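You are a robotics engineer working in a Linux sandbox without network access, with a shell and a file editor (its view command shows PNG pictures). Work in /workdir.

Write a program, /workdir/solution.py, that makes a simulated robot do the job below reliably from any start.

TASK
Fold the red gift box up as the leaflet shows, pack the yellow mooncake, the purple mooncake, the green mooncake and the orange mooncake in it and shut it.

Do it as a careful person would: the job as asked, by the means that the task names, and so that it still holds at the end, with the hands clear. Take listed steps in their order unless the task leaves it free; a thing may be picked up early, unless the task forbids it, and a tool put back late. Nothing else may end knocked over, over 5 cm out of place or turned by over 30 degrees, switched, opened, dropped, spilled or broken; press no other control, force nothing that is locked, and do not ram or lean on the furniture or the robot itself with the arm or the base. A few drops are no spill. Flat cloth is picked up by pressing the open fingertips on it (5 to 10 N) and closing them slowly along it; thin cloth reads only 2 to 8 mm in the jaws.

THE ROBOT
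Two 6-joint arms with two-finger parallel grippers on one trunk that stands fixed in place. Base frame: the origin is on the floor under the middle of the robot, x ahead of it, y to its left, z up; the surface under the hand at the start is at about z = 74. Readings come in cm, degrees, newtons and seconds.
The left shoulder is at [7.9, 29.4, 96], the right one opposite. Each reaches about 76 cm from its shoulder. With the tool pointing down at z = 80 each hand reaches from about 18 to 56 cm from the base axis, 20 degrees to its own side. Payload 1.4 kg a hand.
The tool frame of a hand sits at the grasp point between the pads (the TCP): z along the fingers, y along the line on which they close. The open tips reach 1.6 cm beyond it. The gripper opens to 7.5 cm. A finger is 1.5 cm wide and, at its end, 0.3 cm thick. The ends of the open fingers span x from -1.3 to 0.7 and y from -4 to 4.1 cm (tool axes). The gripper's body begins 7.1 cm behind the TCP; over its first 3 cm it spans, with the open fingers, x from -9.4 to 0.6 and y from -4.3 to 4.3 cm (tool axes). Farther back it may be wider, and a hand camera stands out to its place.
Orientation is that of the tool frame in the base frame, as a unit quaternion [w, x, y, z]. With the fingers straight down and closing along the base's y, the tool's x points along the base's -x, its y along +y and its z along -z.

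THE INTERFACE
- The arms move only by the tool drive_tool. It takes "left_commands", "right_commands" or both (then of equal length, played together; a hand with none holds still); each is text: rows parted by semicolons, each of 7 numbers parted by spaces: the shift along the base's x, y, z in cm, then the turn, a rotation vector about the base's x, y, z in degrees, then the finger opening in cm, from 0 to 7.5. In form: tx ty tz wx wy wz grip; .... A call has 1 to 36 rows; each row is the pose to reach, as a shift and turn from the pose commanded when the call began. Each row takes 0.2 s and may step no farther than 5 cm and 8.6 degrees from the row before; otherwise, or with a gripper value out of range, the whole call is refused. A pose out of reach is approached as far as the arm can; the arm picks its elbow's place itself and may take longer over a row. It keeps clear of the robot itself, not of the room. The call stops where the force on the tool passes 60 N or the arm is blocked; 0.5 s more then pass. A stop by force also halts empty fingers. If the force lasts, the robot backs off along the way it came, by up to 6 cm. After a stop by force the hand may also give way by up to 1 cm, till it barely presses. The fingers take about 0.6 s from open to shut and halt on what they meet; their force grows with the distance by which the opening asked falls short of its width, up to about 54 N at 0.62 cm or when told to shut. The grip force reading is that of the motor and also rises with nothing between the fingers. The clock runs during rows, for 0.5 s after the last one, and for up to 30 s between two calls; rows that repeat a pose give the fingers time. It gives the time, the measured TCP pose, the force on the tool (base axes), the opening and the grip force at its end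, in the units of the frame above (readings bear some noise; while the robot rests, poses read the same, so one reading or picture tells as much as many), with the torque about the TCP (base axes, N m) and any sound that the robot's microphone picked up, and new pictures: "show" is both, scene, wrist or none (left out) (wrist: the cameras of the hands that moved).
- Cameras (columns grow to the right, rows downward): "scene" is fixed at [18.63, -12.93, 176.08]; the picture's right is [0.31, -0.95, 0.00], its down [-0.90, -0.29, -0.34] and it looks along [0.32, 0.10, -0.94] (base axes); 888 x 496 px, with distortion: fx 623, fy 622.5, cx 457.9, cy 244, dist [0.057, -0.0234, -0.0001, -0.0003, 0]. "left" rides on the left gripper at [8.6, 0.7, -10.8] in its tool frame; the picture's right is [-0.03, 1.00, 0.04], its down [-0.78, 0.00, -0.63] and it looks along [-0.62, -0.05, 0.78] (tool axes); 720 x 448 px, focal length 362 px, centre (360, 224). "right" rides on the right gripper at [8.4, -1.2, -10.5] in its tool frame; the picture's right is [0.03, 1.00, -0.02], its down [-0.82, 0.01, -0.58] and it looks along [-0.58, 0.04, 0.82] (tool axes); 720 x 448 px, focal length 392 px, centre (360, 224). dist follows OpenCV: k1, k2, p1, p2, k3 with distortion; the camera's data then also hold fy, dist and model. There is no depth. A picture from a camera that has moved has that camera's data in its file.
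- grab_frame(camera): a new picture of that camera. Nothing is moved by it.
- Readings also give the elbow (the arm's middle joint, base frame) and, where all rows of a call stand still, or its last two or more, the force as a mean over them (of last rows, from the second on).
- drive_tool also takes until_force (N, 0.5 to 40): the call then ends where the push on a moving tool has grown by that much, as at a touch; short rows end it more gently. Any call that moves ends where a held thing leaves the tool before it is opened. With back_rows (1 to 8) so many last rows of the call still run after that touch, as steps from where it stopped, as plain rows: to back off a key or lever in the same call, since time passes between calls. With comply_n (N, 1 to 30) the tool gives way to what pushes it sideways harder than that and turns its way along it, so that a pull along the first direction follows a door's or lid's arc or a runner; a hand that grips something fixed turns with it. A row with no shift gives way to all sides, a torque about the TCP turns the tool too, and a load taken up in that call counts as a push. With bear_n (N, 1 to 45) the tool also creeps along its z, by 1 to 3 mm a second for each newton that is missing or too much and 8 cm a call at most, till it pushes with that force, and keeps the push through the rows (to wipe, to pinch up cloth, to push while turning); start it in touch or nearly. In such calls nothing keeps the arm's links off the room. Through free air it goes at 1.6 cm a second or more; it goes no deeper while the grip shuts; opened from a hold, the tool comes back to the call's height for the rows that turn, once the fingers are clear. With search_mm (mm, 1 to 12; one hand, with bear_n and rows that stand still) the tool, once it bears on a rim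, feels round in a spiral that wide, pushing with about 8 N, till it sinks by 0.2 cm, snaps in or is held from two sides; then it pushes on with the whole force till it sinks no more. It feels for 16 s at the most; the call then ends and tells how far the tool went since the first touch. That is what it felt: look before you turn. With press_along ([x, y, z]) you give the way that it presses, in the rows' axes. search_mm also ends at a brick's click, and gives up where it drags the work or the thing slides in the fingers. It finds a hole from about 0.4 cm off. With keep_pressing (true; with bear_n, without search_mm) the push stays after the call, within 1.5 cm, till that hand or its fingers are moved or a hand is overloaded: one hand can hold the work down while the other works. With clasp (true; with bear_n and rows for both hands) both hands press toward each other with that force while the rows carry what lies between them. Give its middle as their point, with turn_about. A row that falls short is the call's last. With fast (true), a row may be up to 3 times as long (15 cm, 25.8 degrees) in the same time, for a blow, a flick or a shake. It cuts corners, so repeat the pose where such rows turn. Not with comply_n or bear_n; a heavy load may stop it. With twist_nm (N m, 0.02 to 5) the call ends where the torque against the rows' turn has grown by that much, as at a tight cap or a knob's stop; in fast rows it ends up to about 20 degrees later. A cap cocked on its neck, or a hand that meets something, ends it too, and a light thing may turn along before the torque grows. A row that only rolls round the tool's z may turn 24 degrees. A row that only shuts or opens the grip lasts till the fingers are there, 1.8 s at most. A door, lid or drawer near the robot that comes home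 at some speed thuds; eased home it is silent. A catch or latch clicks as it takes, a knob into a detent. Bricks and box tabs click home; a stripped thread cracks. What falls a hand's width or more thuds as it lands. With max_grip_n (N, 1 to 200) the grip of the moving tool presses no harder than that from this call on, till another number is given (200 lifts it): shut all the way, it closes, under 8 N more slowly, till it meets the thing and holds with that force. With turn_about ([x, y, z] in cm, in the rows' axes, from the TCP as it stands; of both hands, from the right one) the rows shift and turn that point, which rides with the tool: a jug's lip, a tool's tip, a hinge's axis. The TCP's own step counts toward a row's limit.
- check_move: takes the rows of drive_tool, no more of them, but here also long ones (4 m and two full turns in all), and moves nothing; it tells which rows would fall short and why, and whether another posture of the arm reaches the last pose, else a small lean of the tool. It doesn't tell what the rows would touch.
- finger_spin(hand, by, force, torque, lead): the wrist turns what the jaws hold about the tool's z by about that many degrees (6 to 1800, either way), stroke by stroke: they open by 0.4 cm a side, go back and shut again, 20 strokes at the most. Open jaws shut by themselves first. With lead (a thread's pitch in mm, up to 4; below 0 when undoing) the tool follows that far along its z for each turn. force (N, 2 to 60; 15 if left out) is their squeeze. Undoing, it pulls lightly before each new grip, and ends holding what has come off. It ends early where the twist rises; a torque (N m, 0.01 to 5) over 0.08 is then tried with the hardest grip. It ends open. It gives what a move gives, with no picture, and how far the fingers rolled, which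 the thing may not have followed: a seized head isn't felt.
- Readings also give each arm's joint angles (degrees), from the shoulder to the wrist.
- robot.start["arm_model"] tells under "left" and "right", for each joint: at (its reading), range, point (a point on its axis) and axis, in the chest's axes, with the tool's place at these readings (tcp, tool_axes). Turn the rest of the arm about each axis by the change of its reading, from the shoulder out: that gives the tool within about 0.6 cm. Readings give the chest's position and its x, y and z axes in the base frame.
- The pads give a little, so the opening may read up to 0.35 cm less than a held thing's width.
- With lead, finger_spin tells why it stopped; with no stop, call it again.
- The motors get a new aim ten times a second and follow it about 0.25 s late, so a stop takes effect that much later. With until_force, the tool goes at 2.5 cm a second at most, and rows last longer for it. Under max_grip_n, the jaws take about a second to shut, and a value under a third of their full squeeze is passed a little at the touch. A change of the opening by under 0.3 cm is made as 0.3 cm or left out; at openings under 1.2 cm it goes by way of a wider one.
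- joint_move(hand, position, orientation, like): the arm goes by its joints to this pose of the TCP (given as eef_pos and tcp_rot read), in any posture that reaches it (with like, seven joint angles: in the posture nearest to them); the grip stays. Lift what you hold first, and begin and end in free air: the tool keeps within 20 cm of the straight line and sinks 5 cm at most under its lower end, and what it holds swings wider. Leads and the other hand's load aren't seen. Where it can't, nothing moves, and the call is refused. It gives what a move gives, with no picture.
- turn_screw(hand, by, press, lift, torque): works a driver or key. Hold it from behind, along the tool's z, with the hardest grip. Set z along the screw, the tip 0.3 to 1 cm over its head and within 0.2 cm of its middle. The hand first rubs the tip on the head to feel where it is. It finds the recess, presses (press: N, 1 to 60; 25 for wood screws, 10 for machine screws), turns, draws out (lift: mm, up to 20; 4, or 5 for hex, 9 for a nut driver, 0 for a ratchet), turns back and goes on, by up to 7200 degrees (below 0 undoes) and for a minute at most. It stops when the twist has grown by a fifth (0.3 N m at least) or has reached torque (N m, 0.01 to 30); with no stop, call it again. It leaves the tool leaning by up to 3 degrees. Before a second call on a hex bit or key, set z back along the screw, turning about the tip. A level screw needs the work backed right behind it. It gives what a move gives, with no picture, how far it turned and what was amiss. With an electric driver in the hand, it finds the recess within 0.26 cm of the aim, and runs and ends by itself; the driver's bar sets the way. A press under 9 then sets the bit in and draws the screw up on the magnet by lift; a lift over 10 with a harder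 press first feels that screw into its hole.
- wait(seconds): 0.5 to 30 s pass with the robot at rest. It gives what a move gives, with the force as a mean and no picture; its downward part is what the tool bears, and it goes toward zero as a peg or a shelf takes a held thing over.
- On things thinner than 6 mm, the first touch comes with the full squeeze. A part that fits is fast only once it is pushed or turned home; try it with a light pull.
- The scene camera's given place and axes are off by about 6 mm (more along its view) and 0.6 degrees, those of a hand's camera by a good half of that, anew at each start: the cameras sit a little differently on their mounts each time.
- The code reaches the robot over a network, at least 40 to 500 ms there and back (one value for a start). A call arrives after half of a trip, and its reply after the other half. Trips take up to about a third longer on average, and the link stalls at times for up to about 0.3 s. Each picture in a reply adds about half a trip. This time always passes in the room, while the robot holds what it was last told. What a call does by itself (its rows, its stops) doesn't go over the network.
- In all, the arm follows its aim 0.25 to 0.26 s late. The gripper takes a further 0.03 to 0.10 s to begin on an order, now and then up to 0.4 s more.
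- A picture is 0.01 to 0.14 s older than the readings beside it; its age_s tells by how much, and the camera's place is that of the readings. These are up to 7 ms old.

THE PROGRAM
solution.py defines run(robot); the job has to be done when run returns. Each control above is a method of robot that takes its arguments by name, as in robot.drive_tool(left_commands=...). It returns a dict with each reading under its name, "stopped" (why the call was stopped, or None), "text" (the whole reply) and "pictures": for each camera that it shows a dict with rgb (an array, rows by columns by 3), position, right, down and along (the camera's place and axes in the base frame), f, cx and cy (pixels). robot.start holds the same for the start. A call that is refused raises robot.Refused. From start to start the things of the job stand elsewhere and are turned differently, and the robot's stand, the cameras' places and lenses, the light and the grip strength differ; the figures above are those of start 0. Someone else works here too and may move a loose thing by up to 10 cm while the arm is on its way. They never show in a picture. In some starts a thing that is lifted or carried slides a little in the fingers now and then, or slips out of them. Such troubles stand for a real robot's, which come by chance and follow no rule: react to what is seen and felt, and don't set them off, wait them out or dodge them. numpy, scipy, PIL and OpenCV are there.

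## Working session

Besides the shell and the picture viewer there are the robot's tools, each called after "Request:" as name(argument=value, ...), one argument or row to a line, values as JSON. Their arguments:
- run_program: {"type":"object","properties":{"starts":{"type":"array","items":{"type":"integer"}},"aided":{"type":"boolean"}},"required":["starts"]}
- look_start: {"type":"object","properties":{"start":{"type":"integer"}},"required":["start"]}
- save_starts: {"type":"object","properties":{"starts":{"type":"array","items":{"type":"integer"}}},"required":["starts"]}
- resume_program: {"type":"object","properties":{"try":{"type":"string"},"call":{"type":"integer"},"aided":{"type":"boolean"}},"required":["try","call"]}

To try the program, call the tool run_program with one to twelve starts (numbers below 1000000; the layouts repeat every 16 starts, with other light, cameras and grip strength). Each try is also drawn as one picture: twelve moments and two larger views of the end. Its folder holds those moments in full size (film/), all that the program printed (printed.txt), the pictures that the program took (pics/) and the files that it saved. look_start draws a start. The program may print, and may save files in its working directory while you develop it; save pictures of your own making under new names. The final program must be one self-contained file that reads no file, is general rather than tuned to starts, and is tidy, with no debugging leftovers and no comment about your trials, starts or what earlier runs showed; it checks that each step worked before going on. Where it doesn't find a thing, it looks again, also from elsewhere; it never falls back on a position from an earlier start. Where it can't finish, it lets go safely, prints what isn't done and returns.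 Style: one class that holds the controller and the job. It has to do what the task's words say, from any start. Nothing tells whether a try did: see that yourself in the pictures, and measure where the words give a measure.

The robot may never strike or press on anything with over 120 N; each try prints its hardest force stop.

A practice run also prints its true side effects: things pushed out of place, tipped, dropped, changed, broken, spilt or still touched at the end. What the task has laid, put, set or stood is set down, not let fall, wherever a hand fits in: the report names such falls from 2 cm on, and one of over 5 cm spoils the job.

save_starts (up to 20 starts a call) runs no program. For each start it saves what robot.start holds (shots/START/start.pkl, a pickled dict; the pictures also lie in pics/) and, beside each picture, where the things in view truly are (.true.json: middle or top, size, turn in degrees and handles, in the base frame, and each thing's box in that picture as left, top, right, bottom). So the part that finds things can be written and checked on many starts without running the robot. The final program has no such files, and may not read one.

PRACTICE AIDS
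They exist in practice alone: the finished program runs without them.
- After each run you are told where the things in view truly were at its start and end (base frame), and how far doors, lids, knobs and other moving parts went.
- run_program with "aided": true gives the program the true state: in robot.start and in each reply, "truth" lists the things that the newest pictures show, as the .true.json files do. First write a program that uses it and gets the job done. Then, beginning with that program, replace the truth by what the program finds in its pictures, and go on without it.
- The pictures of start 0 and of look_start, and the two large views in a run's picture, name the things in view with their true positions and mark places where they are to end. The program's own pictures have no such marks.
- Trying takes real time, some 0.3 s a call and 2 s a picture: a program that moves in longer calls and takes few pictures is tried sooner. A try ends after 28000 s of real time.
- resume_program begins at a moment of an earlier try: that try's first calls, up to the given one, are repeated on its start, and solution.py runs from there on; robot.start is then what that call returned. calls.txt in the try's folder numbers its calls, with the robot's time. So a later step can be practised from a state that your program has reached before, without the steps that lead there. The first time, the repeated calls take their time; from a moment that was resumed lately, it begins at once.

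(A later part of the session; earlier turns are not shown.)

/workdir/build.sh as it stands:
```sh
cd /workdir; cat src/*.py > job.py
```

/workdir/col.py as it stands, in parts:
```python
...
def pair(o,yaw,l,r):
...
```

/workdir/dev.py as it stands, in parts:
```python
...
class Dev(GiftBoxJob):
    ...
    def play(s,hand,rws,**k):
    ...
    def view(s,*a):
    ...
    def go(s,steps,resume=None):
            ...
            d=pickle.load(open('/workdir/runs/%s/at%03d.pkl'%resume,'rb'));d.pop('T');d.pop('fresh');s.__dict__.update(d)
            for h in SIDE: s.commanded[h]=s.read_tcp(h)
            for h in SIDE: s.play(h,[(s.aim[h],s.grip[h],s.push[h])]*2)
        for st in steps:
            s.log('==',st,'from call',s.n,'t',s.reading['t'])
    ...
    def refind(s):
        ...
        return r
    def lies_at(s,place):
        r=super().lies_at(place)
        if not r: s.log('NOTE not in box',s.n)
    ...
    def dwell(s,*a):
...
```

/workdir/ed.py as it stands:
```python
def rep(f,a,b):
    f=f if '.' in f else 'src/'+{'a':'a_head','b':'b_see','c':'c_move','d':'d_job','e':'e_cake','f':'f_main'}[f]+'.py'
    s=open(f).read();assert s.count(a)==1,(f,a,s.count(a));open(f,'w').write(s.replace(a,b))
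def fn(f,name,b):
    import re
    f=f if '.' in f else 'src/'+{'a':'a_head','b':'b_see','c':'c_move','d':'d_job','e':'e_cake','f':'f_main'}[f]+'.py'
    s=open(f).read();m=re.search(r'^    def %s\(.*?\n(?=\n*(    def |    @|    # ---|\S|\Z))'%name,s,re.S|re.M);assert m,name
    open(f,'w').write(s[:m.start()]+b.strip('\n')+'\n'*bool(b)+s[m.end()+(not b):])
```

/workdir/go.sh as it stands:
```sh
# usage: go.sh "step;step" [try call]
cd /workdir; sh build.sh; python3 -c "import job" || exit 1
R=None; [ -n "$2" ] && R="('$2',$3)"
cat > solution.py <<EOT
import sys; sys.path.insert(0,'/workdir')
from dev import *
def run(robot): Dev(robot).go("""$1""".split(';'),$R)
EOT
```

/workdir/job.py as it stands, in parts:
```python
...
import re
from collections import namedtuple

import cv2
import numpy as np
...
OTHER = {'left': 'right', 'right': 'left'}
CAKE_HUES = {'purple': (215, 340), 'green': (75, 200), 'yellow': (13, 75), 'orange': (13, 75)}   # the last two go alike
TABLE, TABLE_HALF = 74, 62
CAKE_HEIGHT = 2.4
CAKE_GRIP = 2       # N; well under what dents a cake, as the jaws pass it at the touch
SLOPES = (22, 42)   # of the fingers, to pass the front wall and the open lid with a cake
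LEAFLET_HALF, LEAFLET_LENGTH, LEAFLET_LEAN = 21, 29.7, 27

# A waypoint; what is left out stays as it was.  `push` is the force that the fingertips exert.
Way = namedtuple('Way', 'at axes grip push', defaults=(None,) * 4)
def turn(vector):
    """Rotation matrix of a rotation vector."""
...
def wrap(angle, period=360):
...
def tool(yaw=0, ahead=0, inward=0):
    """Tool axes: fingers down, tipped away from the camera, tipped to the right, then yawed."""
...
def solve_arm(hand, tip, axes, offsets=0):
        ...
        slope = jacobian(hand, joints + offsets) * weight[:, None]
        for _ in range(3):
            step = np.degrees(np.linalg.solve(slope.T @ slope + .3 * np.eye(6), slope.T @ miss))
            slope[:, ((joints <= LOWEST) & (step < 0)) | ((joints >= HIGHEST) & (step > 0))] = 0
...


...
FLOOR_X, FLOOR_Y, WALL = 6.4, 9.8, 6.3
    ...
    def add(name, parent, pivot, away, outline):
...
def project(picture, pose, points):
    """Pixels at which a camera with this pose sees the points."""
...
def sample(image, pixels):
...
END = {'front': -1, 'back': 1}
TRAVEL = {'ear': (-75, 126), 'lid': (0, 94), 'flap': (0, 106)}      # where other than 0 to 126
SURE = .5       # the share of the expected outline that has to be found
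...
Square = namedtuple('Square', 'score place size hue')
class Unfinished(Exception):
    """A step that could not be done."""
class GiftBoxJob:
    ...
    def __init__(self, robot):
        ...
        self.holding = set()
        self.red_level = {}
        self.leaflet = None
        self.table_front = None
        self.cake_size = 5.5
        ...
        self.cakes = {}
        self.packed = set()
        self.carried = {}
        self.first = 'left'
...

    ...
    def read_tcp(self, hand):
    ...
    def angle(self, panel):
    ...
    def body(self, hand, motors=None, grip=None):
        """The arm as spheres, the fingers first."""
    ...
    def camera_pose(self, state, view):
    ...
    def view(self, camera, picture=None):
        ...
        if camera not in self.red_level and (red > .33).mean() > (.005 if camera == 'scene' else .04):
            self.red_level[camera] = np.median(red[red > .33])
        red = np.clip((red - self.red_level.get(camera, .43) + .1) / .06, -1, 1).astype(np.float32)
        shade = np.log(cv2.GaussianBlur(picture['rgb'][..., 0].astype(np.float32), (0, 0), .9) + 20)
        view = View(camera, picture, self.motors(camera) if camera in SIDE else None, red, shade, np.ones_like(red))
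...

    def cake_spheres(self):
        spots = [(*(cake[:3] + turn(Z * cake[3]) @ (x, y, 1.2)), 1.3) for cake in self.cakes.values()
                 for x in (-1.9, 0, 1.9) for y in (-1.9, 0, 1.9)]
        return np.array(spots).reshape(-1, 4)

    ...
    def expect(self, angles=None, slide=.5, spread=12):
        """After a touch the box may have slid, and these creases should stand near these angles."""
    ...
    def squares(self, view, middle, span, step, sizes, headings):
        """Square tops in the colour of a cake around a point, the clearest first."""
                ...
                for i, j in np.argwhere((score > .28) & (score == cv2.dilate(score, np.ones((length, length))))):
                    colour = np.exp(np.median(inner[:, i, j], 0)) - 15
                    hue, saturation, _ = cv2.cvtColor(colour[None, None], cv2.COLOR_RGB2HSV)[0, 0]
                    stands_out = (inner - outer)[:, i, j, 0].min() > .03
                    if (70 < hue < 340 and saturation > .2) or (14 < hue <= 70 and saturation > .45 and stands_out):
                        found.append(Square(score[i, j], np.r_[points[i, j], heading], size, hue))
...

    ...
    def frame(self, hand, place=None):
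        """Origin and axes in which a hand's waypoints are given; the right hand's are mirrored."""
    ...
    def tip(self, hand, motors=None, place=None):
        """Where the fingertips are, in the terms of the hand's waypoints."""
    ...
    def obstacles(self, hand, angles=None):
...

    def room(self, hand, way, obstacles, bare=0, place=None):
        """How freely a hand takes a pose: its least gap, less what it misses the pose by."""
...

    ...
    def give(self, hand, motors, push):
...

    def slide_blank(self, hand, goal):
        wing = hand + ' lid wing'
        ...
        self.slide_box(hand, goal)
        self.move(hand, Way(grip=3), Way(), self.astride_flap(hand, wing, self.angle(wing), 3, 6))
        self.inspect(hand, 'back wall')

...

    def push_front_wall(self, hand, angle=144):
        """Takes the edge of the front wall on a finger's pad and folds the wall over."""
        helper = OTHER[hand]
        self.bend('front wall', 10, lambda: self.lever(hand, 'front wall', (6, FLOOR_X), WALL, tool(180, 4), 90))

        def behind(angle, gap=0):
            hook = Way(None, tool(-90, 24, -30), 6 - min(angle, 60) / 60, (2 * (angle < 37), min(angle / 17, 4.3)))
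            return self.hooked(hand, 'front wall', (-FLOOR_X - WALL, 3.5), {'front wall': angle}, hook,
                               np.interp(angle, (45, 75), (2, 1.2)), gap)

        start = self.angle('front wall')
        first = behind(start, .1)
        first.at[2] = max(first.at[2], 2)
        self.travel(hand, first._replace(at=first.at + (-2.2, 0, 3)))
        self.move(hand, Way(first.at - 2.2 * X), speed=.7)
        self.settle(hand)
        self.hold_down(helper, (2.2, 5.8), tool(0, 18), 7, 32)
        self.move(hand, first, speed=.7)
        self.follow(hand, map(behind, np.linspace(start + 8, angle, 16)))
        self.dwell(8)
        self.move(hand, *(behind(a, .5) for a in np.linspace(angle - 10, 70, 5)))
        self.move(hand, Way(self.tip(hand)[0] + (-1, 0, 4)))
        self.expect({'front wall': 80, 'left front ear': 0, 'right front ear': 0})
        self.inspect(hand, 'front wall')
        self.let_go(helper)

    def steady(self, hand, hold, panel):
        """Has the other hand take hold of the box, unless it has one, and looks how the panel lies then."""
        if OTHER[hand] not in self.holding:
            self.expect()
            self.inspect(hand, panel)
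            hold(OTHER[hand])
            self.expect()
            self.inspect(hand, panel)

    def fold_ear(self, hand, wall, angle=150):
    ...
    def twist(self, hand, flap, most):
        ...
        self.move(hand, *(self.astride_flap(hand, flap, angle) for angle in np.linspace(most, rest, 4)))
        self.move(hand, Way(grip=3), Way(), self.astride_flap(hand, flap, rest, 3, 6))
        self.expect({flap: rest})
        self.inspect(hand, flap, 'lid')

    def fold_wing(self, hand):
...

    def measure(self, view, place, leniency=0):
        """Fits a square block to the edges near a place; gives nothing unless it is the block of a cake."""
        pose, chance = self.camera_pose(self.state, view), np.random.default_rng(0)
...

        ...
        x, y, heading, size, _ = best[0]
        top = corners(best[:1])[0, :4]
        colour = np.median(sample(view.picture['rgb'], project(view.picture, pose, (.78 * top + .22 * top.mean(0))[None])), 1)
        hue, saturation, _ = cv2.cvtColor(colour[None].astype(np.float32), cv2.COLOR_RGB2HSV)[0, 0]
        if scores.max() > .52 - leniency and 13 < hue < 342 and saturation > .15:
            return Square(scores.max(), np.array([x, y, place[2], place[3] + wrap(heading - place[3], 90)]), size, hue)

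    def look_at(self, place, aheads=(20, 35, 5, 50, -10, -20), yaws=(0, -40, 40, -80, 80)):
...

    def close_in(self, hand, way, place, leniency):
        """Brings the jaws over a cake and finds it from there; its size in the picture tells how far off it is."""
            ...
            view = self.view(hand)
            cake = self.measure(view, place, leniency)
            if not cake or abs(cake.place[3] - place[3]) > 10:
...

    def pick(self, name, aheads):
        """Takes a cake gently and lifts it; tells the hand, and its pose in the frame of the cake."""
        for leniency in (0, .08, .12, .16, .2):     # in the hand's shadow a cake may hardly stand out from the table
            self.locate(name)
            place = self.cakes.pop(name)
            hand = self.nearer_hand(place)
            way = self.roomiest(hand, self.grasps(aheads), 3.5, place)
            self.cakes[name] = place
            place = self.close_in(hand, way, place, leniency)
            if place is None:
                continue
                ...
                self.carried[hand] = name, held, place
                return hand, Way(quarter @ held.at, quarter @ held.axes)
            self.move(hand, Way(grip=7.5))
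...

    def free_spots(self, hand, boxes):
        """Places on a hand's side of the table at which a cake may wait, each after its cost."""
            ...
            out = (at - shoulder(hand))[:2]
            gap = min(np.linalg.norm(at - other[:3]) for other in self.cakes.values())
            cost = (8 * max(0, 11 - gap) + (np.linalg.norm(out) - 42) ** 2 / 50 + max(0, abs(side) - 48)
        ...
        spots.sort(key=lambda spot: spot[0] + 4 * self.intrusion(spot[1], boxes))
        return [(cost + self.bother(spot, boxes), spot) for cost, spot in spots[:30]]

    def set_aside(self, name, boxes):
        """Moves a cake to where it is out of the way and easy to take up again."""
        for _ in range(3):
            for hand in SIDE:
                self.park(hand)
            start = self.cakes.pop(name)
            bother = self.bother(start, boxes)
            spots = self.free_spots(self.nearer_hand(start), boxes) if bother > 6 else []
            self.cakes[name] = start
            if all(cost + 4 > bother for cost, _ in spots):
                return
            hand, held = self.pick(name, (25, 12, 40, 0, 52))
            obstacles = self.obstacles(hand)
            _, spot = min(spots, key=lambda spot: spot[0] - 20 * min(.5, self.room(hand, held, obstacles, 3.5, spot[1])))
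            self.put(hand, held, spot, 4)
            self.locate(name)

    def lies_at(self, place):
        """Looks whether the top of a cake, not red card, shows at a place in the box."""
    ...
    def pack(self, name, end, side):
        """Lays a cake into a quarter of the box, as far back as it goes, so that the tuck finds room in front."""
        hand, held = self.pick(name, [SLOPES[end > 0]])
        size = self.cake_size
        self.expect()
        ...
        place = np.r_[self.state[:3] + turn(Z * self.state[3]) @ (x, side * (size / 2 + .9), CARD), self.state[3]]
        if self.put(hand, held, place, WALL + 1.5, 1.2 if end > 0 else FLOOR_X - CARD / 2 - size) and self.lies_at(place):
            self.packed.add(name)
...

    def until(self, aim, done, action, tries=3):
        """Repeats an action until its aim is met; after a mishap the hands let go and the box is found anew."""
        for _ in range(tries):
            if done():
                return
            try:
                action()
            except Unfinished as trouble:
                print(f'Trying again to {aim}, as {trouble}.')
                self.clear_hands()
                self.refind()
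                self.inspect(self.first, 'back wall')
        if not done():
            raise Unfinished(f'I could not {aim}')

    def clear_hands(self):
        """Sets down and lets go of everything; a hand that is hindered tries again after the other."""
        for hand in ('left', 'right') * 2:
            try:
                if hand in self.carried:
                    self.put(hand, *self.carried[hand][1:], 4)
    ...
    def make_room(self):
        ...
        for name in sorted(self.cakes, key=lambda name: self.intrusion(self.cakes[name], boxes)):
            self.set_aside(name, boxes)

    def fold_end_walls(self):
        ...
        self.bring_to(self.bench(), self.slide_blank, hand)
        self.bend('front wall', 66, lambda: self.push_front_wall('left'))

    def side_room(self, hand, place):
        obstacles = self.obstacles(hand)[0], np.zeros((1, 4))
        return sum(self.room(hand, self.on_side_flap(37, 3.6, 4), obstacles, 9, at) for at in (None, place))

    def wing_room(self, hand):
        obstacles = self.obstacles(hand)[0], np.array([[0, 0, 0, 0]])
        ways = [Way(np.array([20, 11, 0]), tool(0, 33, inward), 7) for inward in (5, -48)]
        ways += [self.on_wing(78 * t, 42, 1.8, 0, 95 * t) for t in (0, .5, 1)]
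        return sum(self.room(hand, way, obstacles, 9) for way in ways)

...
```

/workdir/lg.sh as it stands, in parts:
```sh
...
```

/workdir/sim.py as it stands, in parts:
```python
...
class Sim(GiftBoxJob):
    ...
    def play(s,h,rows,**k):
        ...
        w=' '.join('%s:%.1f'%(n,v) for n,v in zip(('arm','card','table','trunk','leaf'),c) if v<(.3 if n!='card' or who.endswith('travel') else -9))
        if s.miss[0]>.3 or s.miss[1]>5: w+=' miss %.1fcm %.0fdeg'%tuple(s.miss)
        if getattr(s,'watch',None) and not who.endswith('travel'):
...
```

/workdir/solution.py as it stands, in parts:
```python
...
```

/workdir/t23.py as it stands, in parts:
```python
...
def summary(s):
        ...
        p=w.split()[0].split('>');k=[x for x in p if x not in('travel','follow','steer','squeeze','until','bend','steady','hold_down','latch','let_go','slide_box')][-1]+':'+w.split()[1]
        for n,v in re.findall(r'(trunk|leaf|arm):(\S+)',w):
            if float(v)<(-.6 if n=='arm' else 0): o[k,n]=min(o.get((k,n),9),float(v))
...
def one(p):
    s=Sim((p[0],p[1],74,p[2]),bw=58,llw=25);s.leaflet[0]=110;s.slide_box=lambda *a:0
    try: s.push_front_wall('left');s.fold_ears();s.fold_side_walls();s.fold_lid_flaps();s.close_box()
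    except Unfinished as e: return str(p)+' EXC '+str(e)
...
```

```bash
cd /workdir && cat > e1.py <<'EOF'
from ed import *
rep('a',"CAKE_HUES = {'purple': (215, 340), 'green': (75, 200), 'yellow': (13, 75), 'orange': (13, 75)}   # the last two go alike",
 "CAKE_HUES = {'purple': (210, 353), 'green': (62, 200), 'yellow': (7, 62), 'orange': (7, 62)}    # the last two go alike")
rep('a',"SLOPES = (22, 42)   # of the fingers, to pass the front wall and the open lid with a cake\n",
 "SLOPES = (22, 42)   # of the fingers, to pass the front wall and the open lid with a cake\nANY_SLOPE = (25, 12, 40, 0, 52, -15)\n")
rep('a',"TRAVEL = {'ear': (-75, 126), 'lid': (0, 94), 'flap': (0, 106)}      # where","TRAVEL = {'ear': (-75, 126), 'wall': (0, 92), 'lid': (0, 94), 'flap': (0, 106)}     # where")
rep('b',"        self.red_level = {}\n","        self.red_level = {}\n        self.red_hue = {}\n")
rep('b',"            self.red_level[camera] = np.median(red[red > .33])\n","            self.red_level[camera] = np.median(red[red > .33])\n            self.red_hue[camera] = self.tint(camera, picture['rgb'][red > .33])[0]\n")
rep('b',"    def cake_spheres(self):\n        spots = [(*(cake[:3] + turn(Z * cake[3]) @ (x, y, 1.2)), 1.3) for cake in self.cakes.values()\n                 for x",
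'''    def tint(self, camera, colours):
        """The hue of some pixels, counted from that of the red card, and their saturation."""
        colour = np.median(colours.reshape(-1, 3), 0).astype(np.float32)
        hue, saturation, _ = cv2.cvtColor(colour[None, None], cv2.COLOR_RGB2HSV)[0, 0]
        return (hue - self.red_hue.get(camera, 0)) % 360, saturation

    def cakes_but(self, name):
        return [place for other, place in self.cakes.items() if other != name]

    def cake_spheres(self, but=None):
        spots = [(*(cake[:3] + turn(Z * cake[3]) @ (x, y, 1.2)), 1.3) for cake in self.cakes_but(but)
                 for x''')
rep('b','''                    colour = np.exp(np.median(inner[:, i, j], 0)) - 15
                    hue, saturation, _ = cv2.cvtColor(colour[None, None], cv2.COLOR_RGB2HSV)[0, 0]
''','''                    hue, saturation = self.tint(view.camera, np.exp(inner[:, i, j]) - 15)
''')
rep('b',"if (70 < hue < 340 and saturation > .2) or (14 < hue <= 70 and saturation > .45 and stands_out):","if saturation > .15 if hue > CAKE_HUES['green'][0] else saturation > .45 and stands_out:")
rep('c','''    def room(self''','''    def things(self, but=None):
        """The obstacles without a cake and without the other arm, which can make way."""
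        return self.obstacles('left')[0], np.vstack([np.zeros(4), self.cake_spheres(but)])

    def room(self''')
fn('e','sight','''
    def may_be(self, name, square):
        """Whether a square has the hue of this cake and is not known to be another one."""
        lowest, highest = CAKE_HUES[name]
        return lowest < square.hue < highest and self.apart(square.place, self.cakes_but(name)) > 4

    @staticmethod
    def apart(place, others):
        return min((np.linalg.norm(place[:2] - other[:2]) for other in others), default=np.inf)

    def sight(self, name, view, least):
        """The places on the table that look like this cake in a view."""
        for square in self.squares(view, np.array([40, 0, self.state[2]]), 75, .35, [self.cake_size - .1], range(0, 90, 15)):
            back, side, _ = self.on_table(square.place[:3])
            if (self.table_front - 10 < back < 25 * (abs(side) > LEAFLET_HALF + 5) and abs(side) < TABLE_HALF
                    and square.score > least and self.may_be(name, square)):
                yield square.place
''')
rep('e',"def measure(self, view, place, leniency=0):\n        \"\"\"Fits a square block to the edges near a place; gives nothing unless it is the block of a cake.",
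 "def measure(self, view, place, name, leniency):\n        \"\"\"Fits a square block to the edges near a place; gives nothing unless it is this cake.")
rep('e','''        top = corners(best[:1])[0, :4]
        colour = np.median(sample(view.picture['rgb'], project(view.picture, pose, (.78 * top + .22 * top.mean(0))[None])), 1)
        hue, saturation, _ = cv2.cvtColor(colour[None].astype(np.float32), cv2.COLOR_RGB2HSV)[0, 0]
        if scores.max() > .52 - leniency and 13 < hue < 342 and saturation > .15:
            return Square(scores.max(), np.array([x, y, place[2], place[3] + wrap(heading - place[3], 90)]), size, hue)
''','''        place = np.array([x, y, place[2], place[3] + wrap(heading - place[3], 90)])
        hue, saturation = self.top_tint(view, place)
        square = Square(scores.max(), place, size, hue)
        if square.score > .52 - leniency and saturation > .1 and self.may_be(name, square):
            return square

    def top_tint(self, view, place, front=-2):
        """The colour that shows where the top of a cake would be."""
        spots = np.array([(x, y, CAKE_HEIGHT) for x in np.linspace(front, 2, 9) for y in np.linspace(-2, 2, 9)])
        pixels = project(view.picture, self.camera_pose(self.state, view), spots[None] @ turn(Z * place[3]).T + place[:3])
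        return self.tint(view.camera, sample(view.picture['rgb'], pixels))
''')
fn('e','locate','''
    def hints(self, name, last, least):
        """Where a cake may be: where it lay last, else where a camera shows it, else where a search finds it."""
        search = [self.leaflet[:3] + turn(Z * self.leaflet[3]) @ (back, k * side, 0)
                  for back, side in ((-33, 34), (-14, 28), (-20, 42), (-33, 10)) for k in (1, -1)]
        yield from last
        yield from self.sight(name, self.view('scene'), least)
        for spot in last + search:
            yield from islice(self.sight(name, self.look_at(spot), least), 2)
            yield from self.sight(name, self.view('scene'), least)

    def locate(self, name):
        """Finds a cake and measures it from close by; a second search goes after fainter signs."""
        last = [self.cakes.pop(name)] if name in self.cakes else []
        for least, leniency in ((.42, 0), (.28, .05)):
            ruled_out = []
            for hint in self.hints(name, last, least):
                if self.apart(hint, ruled_out) < 2.5:
                    continue
                ruled_out.append(hint)
                cake = (self.measure(self.look_at(hint), hint, name, leniency)
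                        or self.measure(self.look_at(hint, yaws=(60, -60, 20)), hint, name, leniency))
                if cake:
                    self.sizes_seen.append(cake.size)
                    self.cakes[name], self.cake_size = cake.place, np.percentile(self.sizes_seen, 25)
                    return cake.place
        raise Unfinished(f'the {name} mooncake is not to be found')
''')
rep('a',"from collections import namedtuple\n","from collections import namedtuple\nfrom itertools import islice\n")
fn('e','grasps','''
    def grasp(self, hand, name, place, aheads):
        """The best waypoint with the jaws astride a cake, in the cake's frame, and the room that it leaves."""
        things = self.things(name)
        ways = [Way(turn(Z * yaw) @ (min(.3, (25 - ahead) / 30), 0, .7), tool(yaw, ahead), 7.5)
                for ahead in aheads for yaw in (0, 90, -90, 180)]
        return max(((way, round(self.room(hand, way, things, 3.5, place), 1)) for way in ways), key=lambda pair: pair[1])

    def strain(self, hand, name, place, aheads):
        """How hard it is for a hand to take a cake at a place."""
        return 20 * max(0, .3 - self.grasp(hand, name, place, aheads)[1]) + 3 * (hand != self.nearer_hand(place))
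''')
rep('e',"def close_in(self, hand, way, place, leniency):","def close_in(self, hand, way, name, leniency):")
rep('e',"        for _ in range(3):\n            self.travel(hand, way._replace(at=way.at + 3 * (Z","        place = self.cakes[name]\n        for _ in range(3):\n            self.travel(hand, way._replace(at=way.at + 3 * (Z")
rep('e',"cake = self.measure(view, place, leniency)","cake = self.measure(view, place, name, leniency)")
rep('e','''    def pick(self, name, aheads):
        """Takes a cake gently and lifts it; tells the hand, and its pose in the frame of the cake."""''','''    def pick(self, hand, name, aheads):
        """Takes a cake gently and lifts it; tells the hand's pose in the frame of the cake."""''')
rep('e','''            self.locate(name)
            place = self.cakes.pop(name)
            hand = self.nearer_hand(place)
            way = self.roomiest(hand, self.grasps(aheads), 3.5, place)
            self.cakes[name] = place
            place = self.close_in(hand, way, place, leniency)
''','''            way, room = self.grasp(hand, name, self.locate(name), aheads)
            if room < -2:
                break
            place = self.close_in(hand, way, name, leniency)
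''')
rep('e',"return hand, Way(quarter","return Way(quarter")
fn('e','bother','''
    def bother(self, name, place, boxes):
        """How much a cake at this place is in the way, and how hard it is to take up for packing."""
        return 4 * self.intrusion(place, boxes) + max(self.strain(self.nearer_hand(place), name, place, [ahead]) for ahead in SLOPES)
''')
rep('e',"def free_spots(self, hand, boxes):","def free_spots(self, hand, name, boxes):")
rep('e',"gap = min(np.linalg.norm(at - other[:3]) for other in self.cakes.values())","gap = self.apart(at, self.cakes_but(name))")
rep('e',"self.bother(spot, boxes), spot)","self.bother(name, spot, boxes), spot)")
fn('e','set_aside','''
    def set_aside(self, name, boxes):
        """Moves a cake to where it is out of the way and easy to take up again, as long as that gains anything."""
        for _ in range(3):
            start = self.cakes[name] if name in self.cakes else self.locate(name)
            bother = self.bother(name, start, boxes)
            spots = {hand: self.free_spots(hand, name, boxes) if bother > 6 else [] for hand in SIDE}
            choices = [(cost + self.strain(hand, name, start, ANY_SLOPE), hand)
                       for hand in SIDE for cost, _ in sorted(spots[hand], key=lambda spot: spot[0])[:1] if cost + 4 < bother]
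            if not choices:
                break
            hand = min(choices)[1]
            held, things = self.pick(hand, name, ANY_SLOPE), self.things()
            _, spot = min(spots[hand], key=lambda spot: spot[0] - 20 * min(.5, self.room(hand, held, things, 3.5, spot[1])))
            self.put(hand, held, spot, 4)
            self.locate(name)
        self.cleared.add(name)
''')
fn('e','lies_at','''
    def lies_at(self, name, place):
        """Looks whether the top of this cake, not red card, shows at a place in the box."""
        lowest, highest = CAKE_HUES[name]
        return lowest < self.top_tint(self.look_at(place, (5, 20)), place, 0)[0] < highest
''')
rep('e','''        hand, held = self.pick(name, [SLOPES[end > 0]])
''','''        def strain(hand):
            return self.strain(hand, name, self.cakes[name], [SLOPES[end > 0]])

        if name not in self.cakes or min(map(strain, SIDE)) > 25:
            self.set_aside(name, [self.state[:4]])
        hand = min(SIDE, key=strain)
        held = self.pick(hand, name, [SLOPES[end > 0]])
''')
rep('e',"and self.lies_at(place):","and self.lies_at(name, place):")
rep('b',"        self.packed = set()\n","        self.cleared = set()\n        self.packed = set()\n")
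fn('f','until','''
    def until(self, aim, done, action, tries=3):
        """Repeats an action until its aim is met; after a mishap the hands let go and the box is found anew."""
        mishap = False
        for tries_left in range(tries, -1, -1):
            try:
                if mishap:
                    self.clear_hands()
                    self.refind()
                    self.inspect(self.first, 'back wall')
                if done():
                    return
                if tries_left:
                    mishap = False
                    action()
            except Unfinished as trouble:
                print(f'In trying to {aim}, {trouble}.')
                mishap = True
        raise Unfinished(f'I could not {aim}')
''')
rep('f',"            self.set_aside(name, boxes)\n","            self.until(f'move the {name} mooncake aside', lambda: name in self.cleared, lambda: self.set_aside(name, boxes), 4)\n")
rep('f','''        obstacles = self.obstacles(hand)[0], np.zeros((1, 4))
        return sum(self.room(hand, self.on_side_flap(37, 3.6, 4), obstacles, 9, at) for at in (None, place))''','''        return sum(self.room(hand, self.on_side_flap(37, 3.6, 4), self.things(), 9, at) for at in (None, place))''')
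rep('f',"        obstacles = self.obstacles(hand)[0], np.array([[0, 0, 0, 0]])\n","")
rep('f',"        return sum(self.room(hand, way, obstacles, 9) for way in ways)","        return sum(self.room(hand, way, self.things(), 9) for way in ways)")
rep('f',"self.push_front_wall('left'))","self.push_front_wall(OTHER[hand]))")
fn('d','push_front_wall','''
    def push_front_wall(self, hand, angle=144):
        """Takes the edge of the front wall on a finger's pad and folds the wall over.

        To raise that edge off the table, the other hand first rocks the box back by a wing."""
        helper, wing = OTHER[hand], OTHER[hand] + ' lid wing'

        def behind(angle, gap=0):
            hook = Way(None, tool(-90, 24, -30), 6 - min(angle, 60) / 60, (2 * (angle < 37), min(angle / 17, 4.3)))
            return self.hooked(hand, 'front wall', (-FLOOR_X - WALL, 3.5), {'front wall': angle}, hook,
                               np.interp(angle, (30, 45, 75), (2.6, 2, 1.2)), gap)

        def rocked(by):
            return Way(FLOOR_X * X + turn(Y * by) @ (held.at - FLOOR_X * X), turn(Y * by) @ held.axes)

        start = max(self.angle('front wall'), 30)
        first = behind(start, .1)
        self.take_flap(helper, wing)
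        held = Way(*self.tip(helper, self.aim[helper]))
        self.travel(hand, first._replace(at=first.at + (-3.5, 0, 4.5)))
        self.move(helper, rocked(7), rocked(14), speed=.5)
        self.move(hand, Way(first.at - 3.5 * X), speed=.7)
        self.settle(hand)
        self.move(hand, first, speed=.7)
        self.move(helper, rocked(7), rocked(3), speed=.5)
        self.leave_flap(helper, wing)
        self.hold_down(helper, (2.2, 5.8), tool(-30, 18), 7, 32)
        self.follow(hand, map(behind, np.linspace(start + 8, angle, 15)))
        self.dwell(8)
        self.move(hand, *(behind(a, .5) for a in np.linspace(angle - 10, 70, 5)))
        self.move(hand, Way(self.tip(hand)[0] + (-1, 0, 4)))
        self.expect({'front wall': 80, 'left front ear': 0, 'right front ear': 0}, 1)
        self.inspect(hand, 'front wall')
        self.let_go(helper)
''')
rep('d','''    def slide_blank(self''','''    def leave_flap(self, hand, flap):
        self.move(hand, Way(grip=3), Way(), self.astride_flap(hand, flap, self.angle(flap), 3, 6))

    def slide_blank(self''')
rep('d',"        self.move(hand, Way(grip=3), Way(), self.astride_flap(hand, wing, self.angle(wing), 3, 6))\n","        self.leave_flap(hand, wing)\n")
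rep('d','''        self.move(hand, Way(grip=3), Way(), self.astride_flap(hand, flap, rest, 3, 6))
        self.expect({flap: rest})
''','''        self.expect({flap: rest})
        self.leave_flap(hand, flap)
''')
rep('dev.py',"def lies_at(s,place):\n        r=super().lies_at(place)","def lies_at(s,*a):\n        r=super().lies_at(*a)")
EOF
python3 e1.py && sh build.sh && python3 -c "import job" && python3 - <<'EOF'
import re
s=open('sim.py').read()
s=s.replace("""        if s.miss[0]>.3 or""","""        o=OTHER[h];ob_=s.body(o,s.aim[o]+s.give(o,s.aim[o],s.push[o]),s.grip[o])
        g=min((cdist(b[:,:3],ob_[:,:3])-b[:,3:]-ob_[:,3]).min() for b in (s.body(h,m+s.give(h,m,p),g) for m,g,p in rows[::2]+rows[-1:]))
        if g<3: w+=' cmd:%.1f'%(g-3)
        if s.miss[0]>.3 or""")
open('sim.py','w').write(s)
s=open('t23.py').read().replace("(trunk|leaf|arm)","(trunk|leaf|cmd)");open('t23.py','w').write(s)
EOF
time python3 t20.py 2>&1 | tail -16 | cut -c1-420
```

```text
0 [[44, 2, 0], [44, 2, 0], [44, 2, 0], [44, 2, 0], [44, 2, 0], [44, 2, 0], [44, 2, 0], [44, 2, 0]]lift_back_wall:l deg8 | lift_back_wall:r cmd-0.4 | push_front_wall:r cmd-1.4 | inspect:r cmd-0.6 | hold_front:r cmd-0.4
1 [[35, 10, -12], [39, 8, -6], [42, 4, -9], [42, 4, -9], [42, 4, -9], [42, 4, -9], [42, 4, -9], [42, 4, -9], [42, 4, -9]]lift_back_wall:r cmd-1.2 | push_back_wall:l deg8 | push_front_wall:r cmd-2.0
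2 [[40, -8, 6], [42, -6, 9], [42, -6, 9], [42, -6, 9], [42, -6, 9], [42, -6, 9], [42, -6, 9], [42, -6, 9]]lift_back_wall:r deg8 | push_back_wall:r deg9 | push_front_wall:l cmd-2.2
3 [[44, -2, 0], [44, -2, 0], [44, -2, 0], [44, -2, 0], [44, -2, 0], [44, -2, 0], [44, -2, 0], [44, -2, 0]]lift_back_wall:l cmd-1.0 | push_front_wall:l cmd-1.5 | inspect:l cmd-0.6 | hold_front:l cmd-0.4
4 [[42, 2, -3], [43, 0, -3], [43, 0, -3], [43, 0, -3], [43, 0, -3], [43, 0, -3], [43, 0, -3], [43, 0, -3]]lift_back_wall:l deg12 | lift_back_wall:r cmd-0.4 | push_front_wall:r cmd-1.4 | inspect:r cmd-0.4 | hold_front:r cmd-0.2
5 [[43, 0, -3], [43, 0, -3], [43, 0, -3], [43, 0, -3], [43, 0, -3], [43, 0, -3], [43, 0, -3], [43, 0, -3]]push_front_wall:r cmd-1.5 | inspect:r cmd-0.6 | hold_front:r cmd-0.4
6 [[44, 2, 0], [44, 2, 0], [44, 2, 0], [44, 2, 0], [44, 2, 0], [44, 2, 0], [44, 2, 0], [44, 2, 0]]lift_back_wall:l deg15 | lift_back_wall:r cmd-0.9 | push_front_wall:r cmd-1.3 | inspect:r cmd-0.6 | hold_front:r cmd-0.4
7 [[44, 2, 0], [44, 2, 0], [44, 2, 0], [44, 2, 0], [44, 2, 0], [44, 2, 0], [44, 2, 0], [44, 2, 0]]lift_back_wall:l deg10 | push_front_wall:r cmd-1.5 | inspect:r cmd-0.6 | hold_front:r cmd-0.4
8 [[43, 4, -3], [43, -4, 12], [44, -4, 15], [44, -4, 15], [44, -4, 15], [44, -4, 15], [44, -4, 15], [44, -4, 15], [44, -4, 15]]drag_blank:l leaf-9.6 | inspect:l leaf-9.2 | lever:r deg16 | slide_blank:r leaf-1.4 | leave_flap:r leaf-6.0 | inspect:r leaf-5.1 | push_back_wall:r leaf-7.4 | push_back_wall:r deg10 | take_flap:r leaf-2.3 | push_front_wall:r leaf-0.8 | push_front_wall:l cmd-2.4 | fold_ear:
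9 [[43, 2, 0], [43, 2, 0], [43, 2, 0], [43, 2, 0], [43, 2, 0], [43, 2, 0], [43, 2, 0], [43, 2, 0]]lift_back_wall:l deg14 | lift_back_wall:r cmd-0.6 | push_back_wall:l leaf-0.3 | push_front_wall:r cmd-1.3 | inspect:r cmd-0.7 | hold_front:r cmd-0.5
10 [[44, 0, 0], [44, 0, 0], [44, 0, 0], [44, 0, 0], [44, 0, 0], [44, 0, 0], [44, 0, 0], [44, 0, 0]]lever:l deg10 | lift_back_wall:l deg12 | push_front_wall:r cmd-1.3 | hold_front:r cmd-0.7
11 [[44, 2, 0], [44, 2, 0], [44, 2, 0], [44, 2, 0], [44, 2, 0], [44, 2, 0], [44, 2, 0], [44, 2, 0]]lift_back_wall:l deg9 | push_front_wall:r cmd-1.5 | inspect:r cmd-0.6 | hold_front:r cmd-0.4
12 [[44, -2, 0], [44, -2, 0], [44, -2, 0], [44, -2, 0], [44, -2, 0], [44, -2, 0], [44, -2, 0], [44, -2, 0]]lift_back_wall:r deg12 | lift_back_wall:l cmd-0.1 | push_front_wall:l cmd-1.4 | inspect:l cmd-0.6 | hold_front:l cmd-0.4
13 [[39, 0, 3], [43, 0, 6], [43, 0, 6], [43, 0, 6], [43, 0, 6], [43, 0, 6], [43, 0, 6], [43, 0, 6]]lever:r deg12 | lift_back_wall:l cmd-0.2 | push_front_wall:l cmd-1.7 | inspect:l cmd-0.2
14 [[44, 2, 0], [44, 2, 0], [44, 2, 0], [44, 2, 0], [44, 2, 0], [44, 2, 0], [44, 2, 0], [44, 2, 0]]lift_back_wall:l deg14 | push_front_wall:r cmd-1.4 | inspect:r cmd-0.6 | hold_front:r cmd-0.4
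15 [[38, -2, 0], [44, 0, -3], [44, 0, -3], [44, 0, -3], [44, 0, -3], [44, 0, -3], [44, 0, -3], [44, 0, -3]]lift_back_wall:l deg10 | push_front_wall:r cmd-1.5 | inspect:r cmd-0.5 | hold_front:r cmd-0.3
real	2m4.799s
user	4m7.210s
sys	0m0.152s
```

```bash
cd /workdir && cat > t45.py <<'EOF'
from t23 import *
def part(i):
    n=2*len(FINGER)
    for nm,k in (('fing',n),('palm',16),('neck',4),('cam',6),('wrist',5),('fore',7),('up',5)):
        if i<k: return nm
        i-=k
def gap(s):
    a,b=[s.body(h,s.aim[h]+s.give(h,s.aim[h],s.push[h]),s.grip[h]) for h in SIDE];D=cdist(a[:,:3],b[:,:3])-a[:,3:]-b[:,3];i,j=np.unravel_index(D.argmin(),D.shape);return D.min(),part(i),part(j)
def one(a):
    at,yaw,ahead,y=a;o=str(a)
    for p in ((41.9,-8.3,8),(44,0,0),(42,6,-9),(46,-4,-5)):
        s=Sim((p[0],p[1],74,p[2]),bw=62,rlw=25);s.put('right',Way(np.array([*at,CARD]),tool(yaw,ahead),7));s.push['right']=-32*Z;r=[]
        for angle in range(30,145,19):
            hook = Way(None, tool(-90, 24, -30), 6 - min(angle, 60) / 60, (2 * (angle < 37), min(angle / 17, 4.3)))
            w=s.hooked('left', 'front wall', (-FLOOR_X - WALL, y), {'front wall': angle}, hook,np.interp(angle, (30, 45, 75), (2.6, 2, 1.2)))
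            s.put('left',w);s.push['left']=s.frame('left')[1]@w.push;r.append((*gap(s),angle))
        o+=' | %.1f %s-%s@%d'%min(r)
    return o+' '+s.near('right',1.5)
for l in Pool(2).map(one,[((2.2,5.8),0,18,3.5),((2.2,5.8),-30,18,3.5),((2.2,5.8),-45,18,3.5),((2.2,5.8),-45,28,3.5),((2,5.8),-60,25,3.5),((1.5,4),-60,30,3.5),((1.5,4),-90,30,3.5),((1,3),-90,36,3.5),((1,2),-90,40,3.5),((2.2,5.8),-30,25,3.5)],1): print(l)
EOF
python3 t45.py 2>&1 | tail -12; grep -n -A11 "def body" src/b_see.py | cut -c1-150
```

```text
((2.2, 5.8), 0, 18, 3.5) | 0.2 fing-wrist@87 | 1.1 fing-wrist@106 | 1.6 fing-wrist@125 | 1.1 fing-wrist@106 f:1.4 rlw:0.8 row:1.4
((2.2, 5.8), -30, 18, 3.5) | 0.9 fing-wrist@87 | 1.9 fing-wrist@106 | 2.6 fing-wrist@144 | 1.9 fing-wrist@106 f:1.4 bw:1.4 l:0.4 rlw:1.2 row:1.4
((2.2, 5.8), -45, 18, 3.5) | 1.2 fing-wrist@87 | 2.1 fing-wrist@106 | 3.0 fing-wrist@144 | 2.2 fing-wrist@106 f:1.4 bw:1.0 l:0.3
((2.2, 5.8), -45, 28, 3.5) | 2.9 fing-wrist@68 | 4.6 fing-wrist@49 | 4.6 fing-wrist@144 | 4.6 fing-wrist@49 f:1.3 bw:1.5 row:1.3
((2, 5.8), -60, 25, 3.5) | 2.9 fing-wrist@87 | 4.3 fing-wrist@68 | 4.7 fing-wrist@144 | 4.4 fing-wrist@68 f:1.3 bw:1.2
((1.5, 4), -60, 30, 3.5) | 2.4 fing-wrist@68 | 4.1 fing-wrist@49 | 4.6 fing-wrist@144 | 4.1 fing-wrist@49 f:1.2
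((1.5, 4), -90, 30, 3.5) | 3.5 fing-wrist@106 | 4.4 fing-wrist@106 | 6.1 fing-wrist@144 | 4.5 fing-wrist@106 f:1.2 bw:1.0
((1, 3), -90, 36, 3.5) | 3.7 fing-fing@30 | 5.5 fing-wrist@106 | 6.9 fing-wrist@144 | 5.5 fing-wrist@106 f:1.1 bw:1.4
((1, 2), -90, 40, 3.5) | 3.6 fing-fing@30 | 6.0 fing-wrist@49 | 7.5 fing-wrist@144 | 6.0 fing-wrist@49 f:1.0 bw:1.4
((2.2, 5.8), -30, 25, 3.5) | 1.7 fing-wrist@68 | 3.2 fing-wrist@49 | 3.4 fing-wrist@144 | 3.2 fing-wrist@49 f:1.3 row:1.3
62:    def body(self, hand, motors=None, grip=None):
63-        """The arm as spheres, the fingers first."""
64-        motors = self.motors(hand) if motors is None else motors
65-        finger = FINGER + (0, (self.width(hand) if grip is None or hand in self.carried else grip) / 2, 0, 0)
66-        load = [(x, y, -.6 * x - .5, 1.3) for x in (-1.8, 1.8) for y in (-1.9, 1.9) if hand in self.carried]
67-        gripper = np.vstack([finger, finger * (1, -1, 1, 1), PALM * (1, SIDE[hand], 1, 1), *load])
68-        parts = zip((gripper, WRIST, LOWER_LINK, UPPER_LINK), true_links(self.state, hand, motors)[::-1])
69-        return np.vstack([np.c_[part[:, :3] @ axes.T + at, part[:, 3]] for part, (at, axes) in parts])
70-
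71-    # ------------------------------------------------------------------------ seeing
72-
73-    def camera_pose(self, state, view):
```

```bash
cd /workdir && python3 - <<'EOF'
s=open('t45.py').read()
s=s[:s.index("    return o+' '+s.near")]+'''    b=s.body('right');p=(b[:,:3]-s.state[:3])@turn(Z*s.state[3]);A=np.array([[-6.4-r*cos(a),r*sin(a)] for a in range(60,146,5) for r in (4,5,6.3)])
    return o+' sweep %.1f '%(cdist(p[:,::2],A).min(1)-b[:,3])[np.abs(p[:,1])<17].min()+s.near('right',1)
for l in Pool(2).map(one,[((2.2,5.8),0,18,3.5),((2.2,5.8),0,26,3.5),((2.2,5.8),0,18,5),((4,5.8),0,26,3.5),((4,5.8),-15,26,3.5),((3.6,5.8),-25,26,3.5),((3.2,5.8),-35,26,3.5),((3,5.8),-40,28,3.5),((3.2,5.8),-35,26,4.3),((3.2,5.8),-35,30,4)],1): print(l)
'''
open('t45.py','w').write(s.replace("' | %.1f %s-%s@%d'%min(r)","' | %.1f'%min(r)[0]"))
EOF
python3 t45.py 2>&1 | tail -12
```

```text
((2.2, 5.8), 0, 18, 3.5) | 0.2 | 1.1 | 1.6 | 1.1 sweep 1.7 rlw:0.8
((2.2, 5.8), 0, 26, 3.5) | 0.1 | 1.3 | 1.8 | 1.3 sweep 1.1 
((2.2, 5.8), 0, 18, 5) | 1.6 | 2.5 | 3.0 | 2.6 sweep 1.7 rlw:0.8
((4, 5.8), 0, 26, 3.5) | 0.1 | 1.8 | 2.2 | 1.8 sweep 0.7 rlw:0.7
((4, 5.8), -15, 26, 3.5) | 1.1 | 2.8 | 3.5 | 2.8 sweep 0.5 l:0.8 rlw:0.4
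((3.6, 5.8), -25, 26, 3.5) | 1.6 | 3.3 | 4.0 | 3.3 sweep 0.3 bw:1.0 l:0.6 rlw:0.8
((3.2, 5.8), -35, 26, 3.5) | 2.1 | 3.8 | 4.3 | 3.8 sweep 0.0 bw:0.9 l:0.7
((3, 5.8), -40, 28, 3.5) | 2.7 | 4.4 | 4.6 | 4.4 sweep -0.5 bw:1.0
((3.2, 5.8), -35, 26, 4.3) | 2.9 | 4.6 | 4.8 | 4.6 sweep 0.0 bw:0.9 l:0.7
((3.2, 5.8), -35, 30, 4) | 3.3 | 5.0 | 5.1 | 5.0 sweep -0.8 
```

```bash
cd /workdir && python3 - <<'EOF'
s=open('t45.py').read()
s=s.replace("at,yaw,ahead,y=a","at,yaw,ahead,y,A0=a").replace("tool(-90, 24, -30)","tool(-90, A0, -30)")
s=s[:s.index("for l in Pool")]+'for l in Pool(2).map(one,[((2.2,5.8),0,18,3.5,32),((2.2,5.8),-12,20,3.5,30),((2.2,5.8),-15,20,3.5,32),((2.2,5.8),-15,20,4,32),((2.2,5.8),-20,20,3.5,32)],1): print(l)\n'
open('t45.py','w').write(s)
EOF
python3 t45.py 2>&1 | tail -12
```

```text
((2.2, 5.8), 0, 18, 3.5, 32) | 1.6 | 2.6 | 2.7 | 2.7 sweep 1.7 rlw:0.8
((2.2, 5.8), -12, 20, 3.5, 30) | 1.5 | 2.9 | 2.9 | 3.0 sweep 0.7 rlw:0.9
((2.2, 5.8), -15, 20, 3.5, 32) | 2.0 | 3.4 | 3.2 | 3.5 sweep 0.5 rlw:1.0
((2.2, 5.8), -15, 20, 4, 32) | 2.5 | 3.9 | 3.7 | 3.9 sweep 0.5 rlw:1.0
((2.2, 5.8), -20, 20, 3.5, 32) | 2.2 | 3.6 | 3.4 | 3.6 sweep 0.2 
```

```bash
cd /workdir && python3 - <<'EOF'
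from ed import *
rep('d',"tool(-90, 24, -30)","tool(-90, 32, -30)")
rep('d',"(-FLOOR_X - WALL, 3.5)","(-FLOOR_X - WALL, 4)")
rep('d',"tool(-30, 18), 7, 32","tool(-8, 19), 7, 32")
EOF
sh go.sh "s.bend('front wall', 66, lambda: s.push_front_wall(OTHER[s.first]))" 126_start37 196; grep -h -m1 -B3 'fold the front wall' runs/126_start{33,34,47}/log.txt | grep -v head | cut -c1-100
```

```text
.360 travel l 2.2,7.4,17.0 e -0.5,-0.1,-0.5 w7.5   
 362 OBS ls 0.93 0.4,-0.4,-0.1,0.2 bw=60 llw=31 liw=24 0.2s
-- fold the front wall 362 
--
 224 travel r 2.6,7.5,17.4 e -0.1,0.0,-0.2 w7.5   LIM4 
 226 OBS rs 0.89 -0.1,0.3,-0.1,0.1 bw=64 rlw=28 0.2s
-- fold the front wall 226 
--
 229 slide_bla l 8.7,16.8,11.5 e 0.0,0.2,0.1 w3.0   
.230 travel l 2.7,7.5,17.0 e -0.2,-0.0,-0.3 w7.5   
 232 OBS ls 0.95 0.3,0.2,-0.0,0.4 bw=58 llw=27 0.1s
-- fold the front wall 232 
```

Request:
resume_program(
  try="126_start37",
  call=196,
  aided=true,
)

```text
start 37: the program crashed; ended at 321 s after 2 calls; force stops 1, the hardest at 70 N; side effects: moon box is still touched; picture: runs/127_start37/film.png
truly, at the start (base frame, cm): red gift box middle [32.4, -5.8, 75.0], turned -108.0 degrees; yellow mooncake middle [38.5, 33.1, 76.0], turned -167.0 degrees; red gift box inside top [32.7, -5.9, 75.1], turned -108.0 degrees; purple mooncake middle [34.0, -49.9, 76.0], turned 70.0 degrees; green mooncake middle [47.4, -32.9, 76.0], turned -75.0 degrees; orange mooncake middle [50.1, 15.8, 76.0], turned 141.0 degrees; red gift box left front ear middle [27.2, 8.9, 75.0], turned to -0.0 degrees (shut 90.0, open 0.0); red gift box right wall top middle [27.2, -21.5, 75.0], turned to 0.0 degrees (shut 90.0, open 0.0); red gift box right back ear middle [37.5, -20.5, 75.0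], turned to 0.0 degrees (shut 90.0, open 0.0); red gift box right inner wall middle [26.2, -24.7, 75.0], turned to 0.0 degrees (shut 90.0, open 0.0); red gift box right outer wall middle [28.3, -18.2, 75.0], turned to 0.0 degrees (shut 90.0, open 0.0); red gift box front wall middle [23.3, -2.9, 75.0], turned to 0.0 degrees (shut 90.0, open 0.0); red gift box left outer wall middle [36.4, 6.5, 75.0], turned to 0.0 degrees (shut 90.0, open 0.0); red gift box left wall top middle [37.5, 9.9, 75.0], turned to 0.0 degrees (shut 90.0, open 0.0); red gift box left inner wall middle [38.5, 13.1, 75.0], turned to 0.0 degrees (shut 90.0, open 0.0); red gift box right lid wing middle [47.1, -22.2, 75.0], turned to 0.0 degrees (shut 90.0, open 0.0)
truly, at the end (base frame, cm): red gift box middle [44.6, -0.4, 75.0], turned -94.0 degrees; yellow mooncake middle [38.5, 33.1, 76.0], turned -167.0 degrees; red gift box inside top [45.0, -0.4, 75.1], turned -94.0 degrees; purple mooncake middle [34.0, -49.9, 76.0], turned 70.0 degrees; green mooncake middle [47.0, -41.7, 76.0], turned -109.0 degrees; orange mooncake middle [49.2, 40.2, 76.0], turned 105.0 degrees; red gift box front wall middle [35.1, 0.2, 75.0], turned to 0.1 degrees (shut 90.0, open 0.0); red gift box right outer wall middle [43.7, -13.3, 75.0], turned to 0.3 degrees (shut 90.0, open 0.0); red gift box right front ear middle [34.4, -12.1, 75.0], turned to 0.5 degrees (shut 90.0, open 0.0); red gift box back wall middle [52.4, -0.9, 77.8], turned to 61.9 degrees (shut 90.0, open 0.0); red gift box left lid wing middle [56.7, 9.7, 86.6], turned to 26.4 degrees (shut 90.0, open 0.0); red gift box right wall top middle [43.5, -16.8, 75.0], turned to 0.1 degrees (shut 90.0, open 0.0); red gift box right back ear middle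 [51.6, -13.2, 77.6], turned to 0.0 degrees (shut 90.0, open 0.0); red gift box lid middle [56.9, -1.2, 86.0], turned to 0.1 degrees (shut 90.0, open 0.0); red gift box tuck flap middle [61.1, -1.4, 94.0], turned to 0.1 degrees (shut 90.0, open 0.0); red gift box right inner wall middle [43.3, -20.2, 75.0], turned to 0.0 degrees (shut 90.0, open 0.0)
truly, parts that move: red gift box left front ear turns from 90 (shut) to 0 (open) degrees: -0 at the start, -0 to -0 on the way, 0 at the end; red gift box right wall top turns from 90 (shut) to 0 (open) degrees: 0 at the start, 0 to 0.1 on the way, 0.1 at the end; red gift box right back ear turns from 90 (shut) to 0 (open) degrees: 0 at the start, 0 to 0 on the way, 0 at the end; red gift box right inner wall turns from 90 (shut) to 0 (open) degrees: 0 at the start, 0 to 0 on the way, 0 at the end; red gift box right outer wall turns from 90 (shut) to 0 (open) degrees: 0 at the start, 0 to 0.5 on the way, 0.3 at the end; red gift box front wall turns from 90 (shut) to 0 (open) degrees: 0 at the start, 0 to 0.1 on the way, 0.1 at the end; red gift box left outer wall turns from 90 (shut) to 0 (open) degrees: 0 at the start, 0 to 0.1 on the way, 0.1 at the end; red gift box left wall top turns from 90 (shut) to 0 (open) degrees: 0 at the start, 0 to 0 on the way, -0 at the end
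Traceback (most recent call last):
  File "solution.py", line 3, in run
    def run(robot): Dev(robot).go("""s.bend('front wall', 66, lambda: s.push_front_wall(OTHER[s.first]))""".split(';'),('126_start37',196))
                    ~~~~~~~~~~~~~^^^^^^^^^^^^^^^^^^^^^^^^^^^^^^^^^^^^^^^^^^^^^^^^^^^^^^^^^^^^^^^^^^^^^^^^^^^^^^^^^^^^^^^^^^^^^^^^^^^^^^^^^^
  File "/workdir/dev.py", line 68, in go
    for h in SIDE: s.play(h,[(s.aim[h],s.grip[h],s.push[h])]*2)
                   ~~~~~~^^^^^^^^^^^^^^^^^^^^^^^^^^^^^^^^^^^^^^
  File "/workdir/dev.py", line 45, in play
    try: super().play(hand,rws,**k)
         ~~~~~~~~~~~~^^^^^^^^^^^^^^
  File "/workdir/job.py", line 844, in play
    raise Unfinished(f'the {hand} hand was stopped: {why}')
job.Unfinished: the right hand was stopped: stopped in row 4 (right hand): the force on the tool passed its limit at 70 N (the readings are from after the stop); the commanded pose is now the measured one
```

```bash
cd /workdir && sed -i 's/| sed .s\/  \*\/ \/g. |/| grep -v "head pan" | sed "s\/  *\/ \/g" |/' lg.sh; sh lg.sh $(ls runs | tail -1) 0 999 | head -60
```

```text
 197 go l 1.9,7.3,18.5 e 0.1,-0.5,1.0 w7.5 
 !! {'stopped': 'stopped in row 4 (right hand): the force on the tool passed its limit at 70 N (the readings are from after the stop); the commanded p
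 198 go r -3.3,3.1,-0.0 e 0.0,0.0,0.0 w0.0 box(44.6 -0.4 75.0 -4 t0)
```

```bash
cd /workdir && python3 - <<'EOF'
from ed import *
rep('dev.py',"""            for h in SIDE: s.commanded[h]=s.read_tcp(h)
            for h in SIDE: s.play(h,[(s.aim[h],s.grip[h],s.push[h])]*2)
""","""            s.adrift=set(SIDE)
""")
EOF
```

```text
(no output)
```

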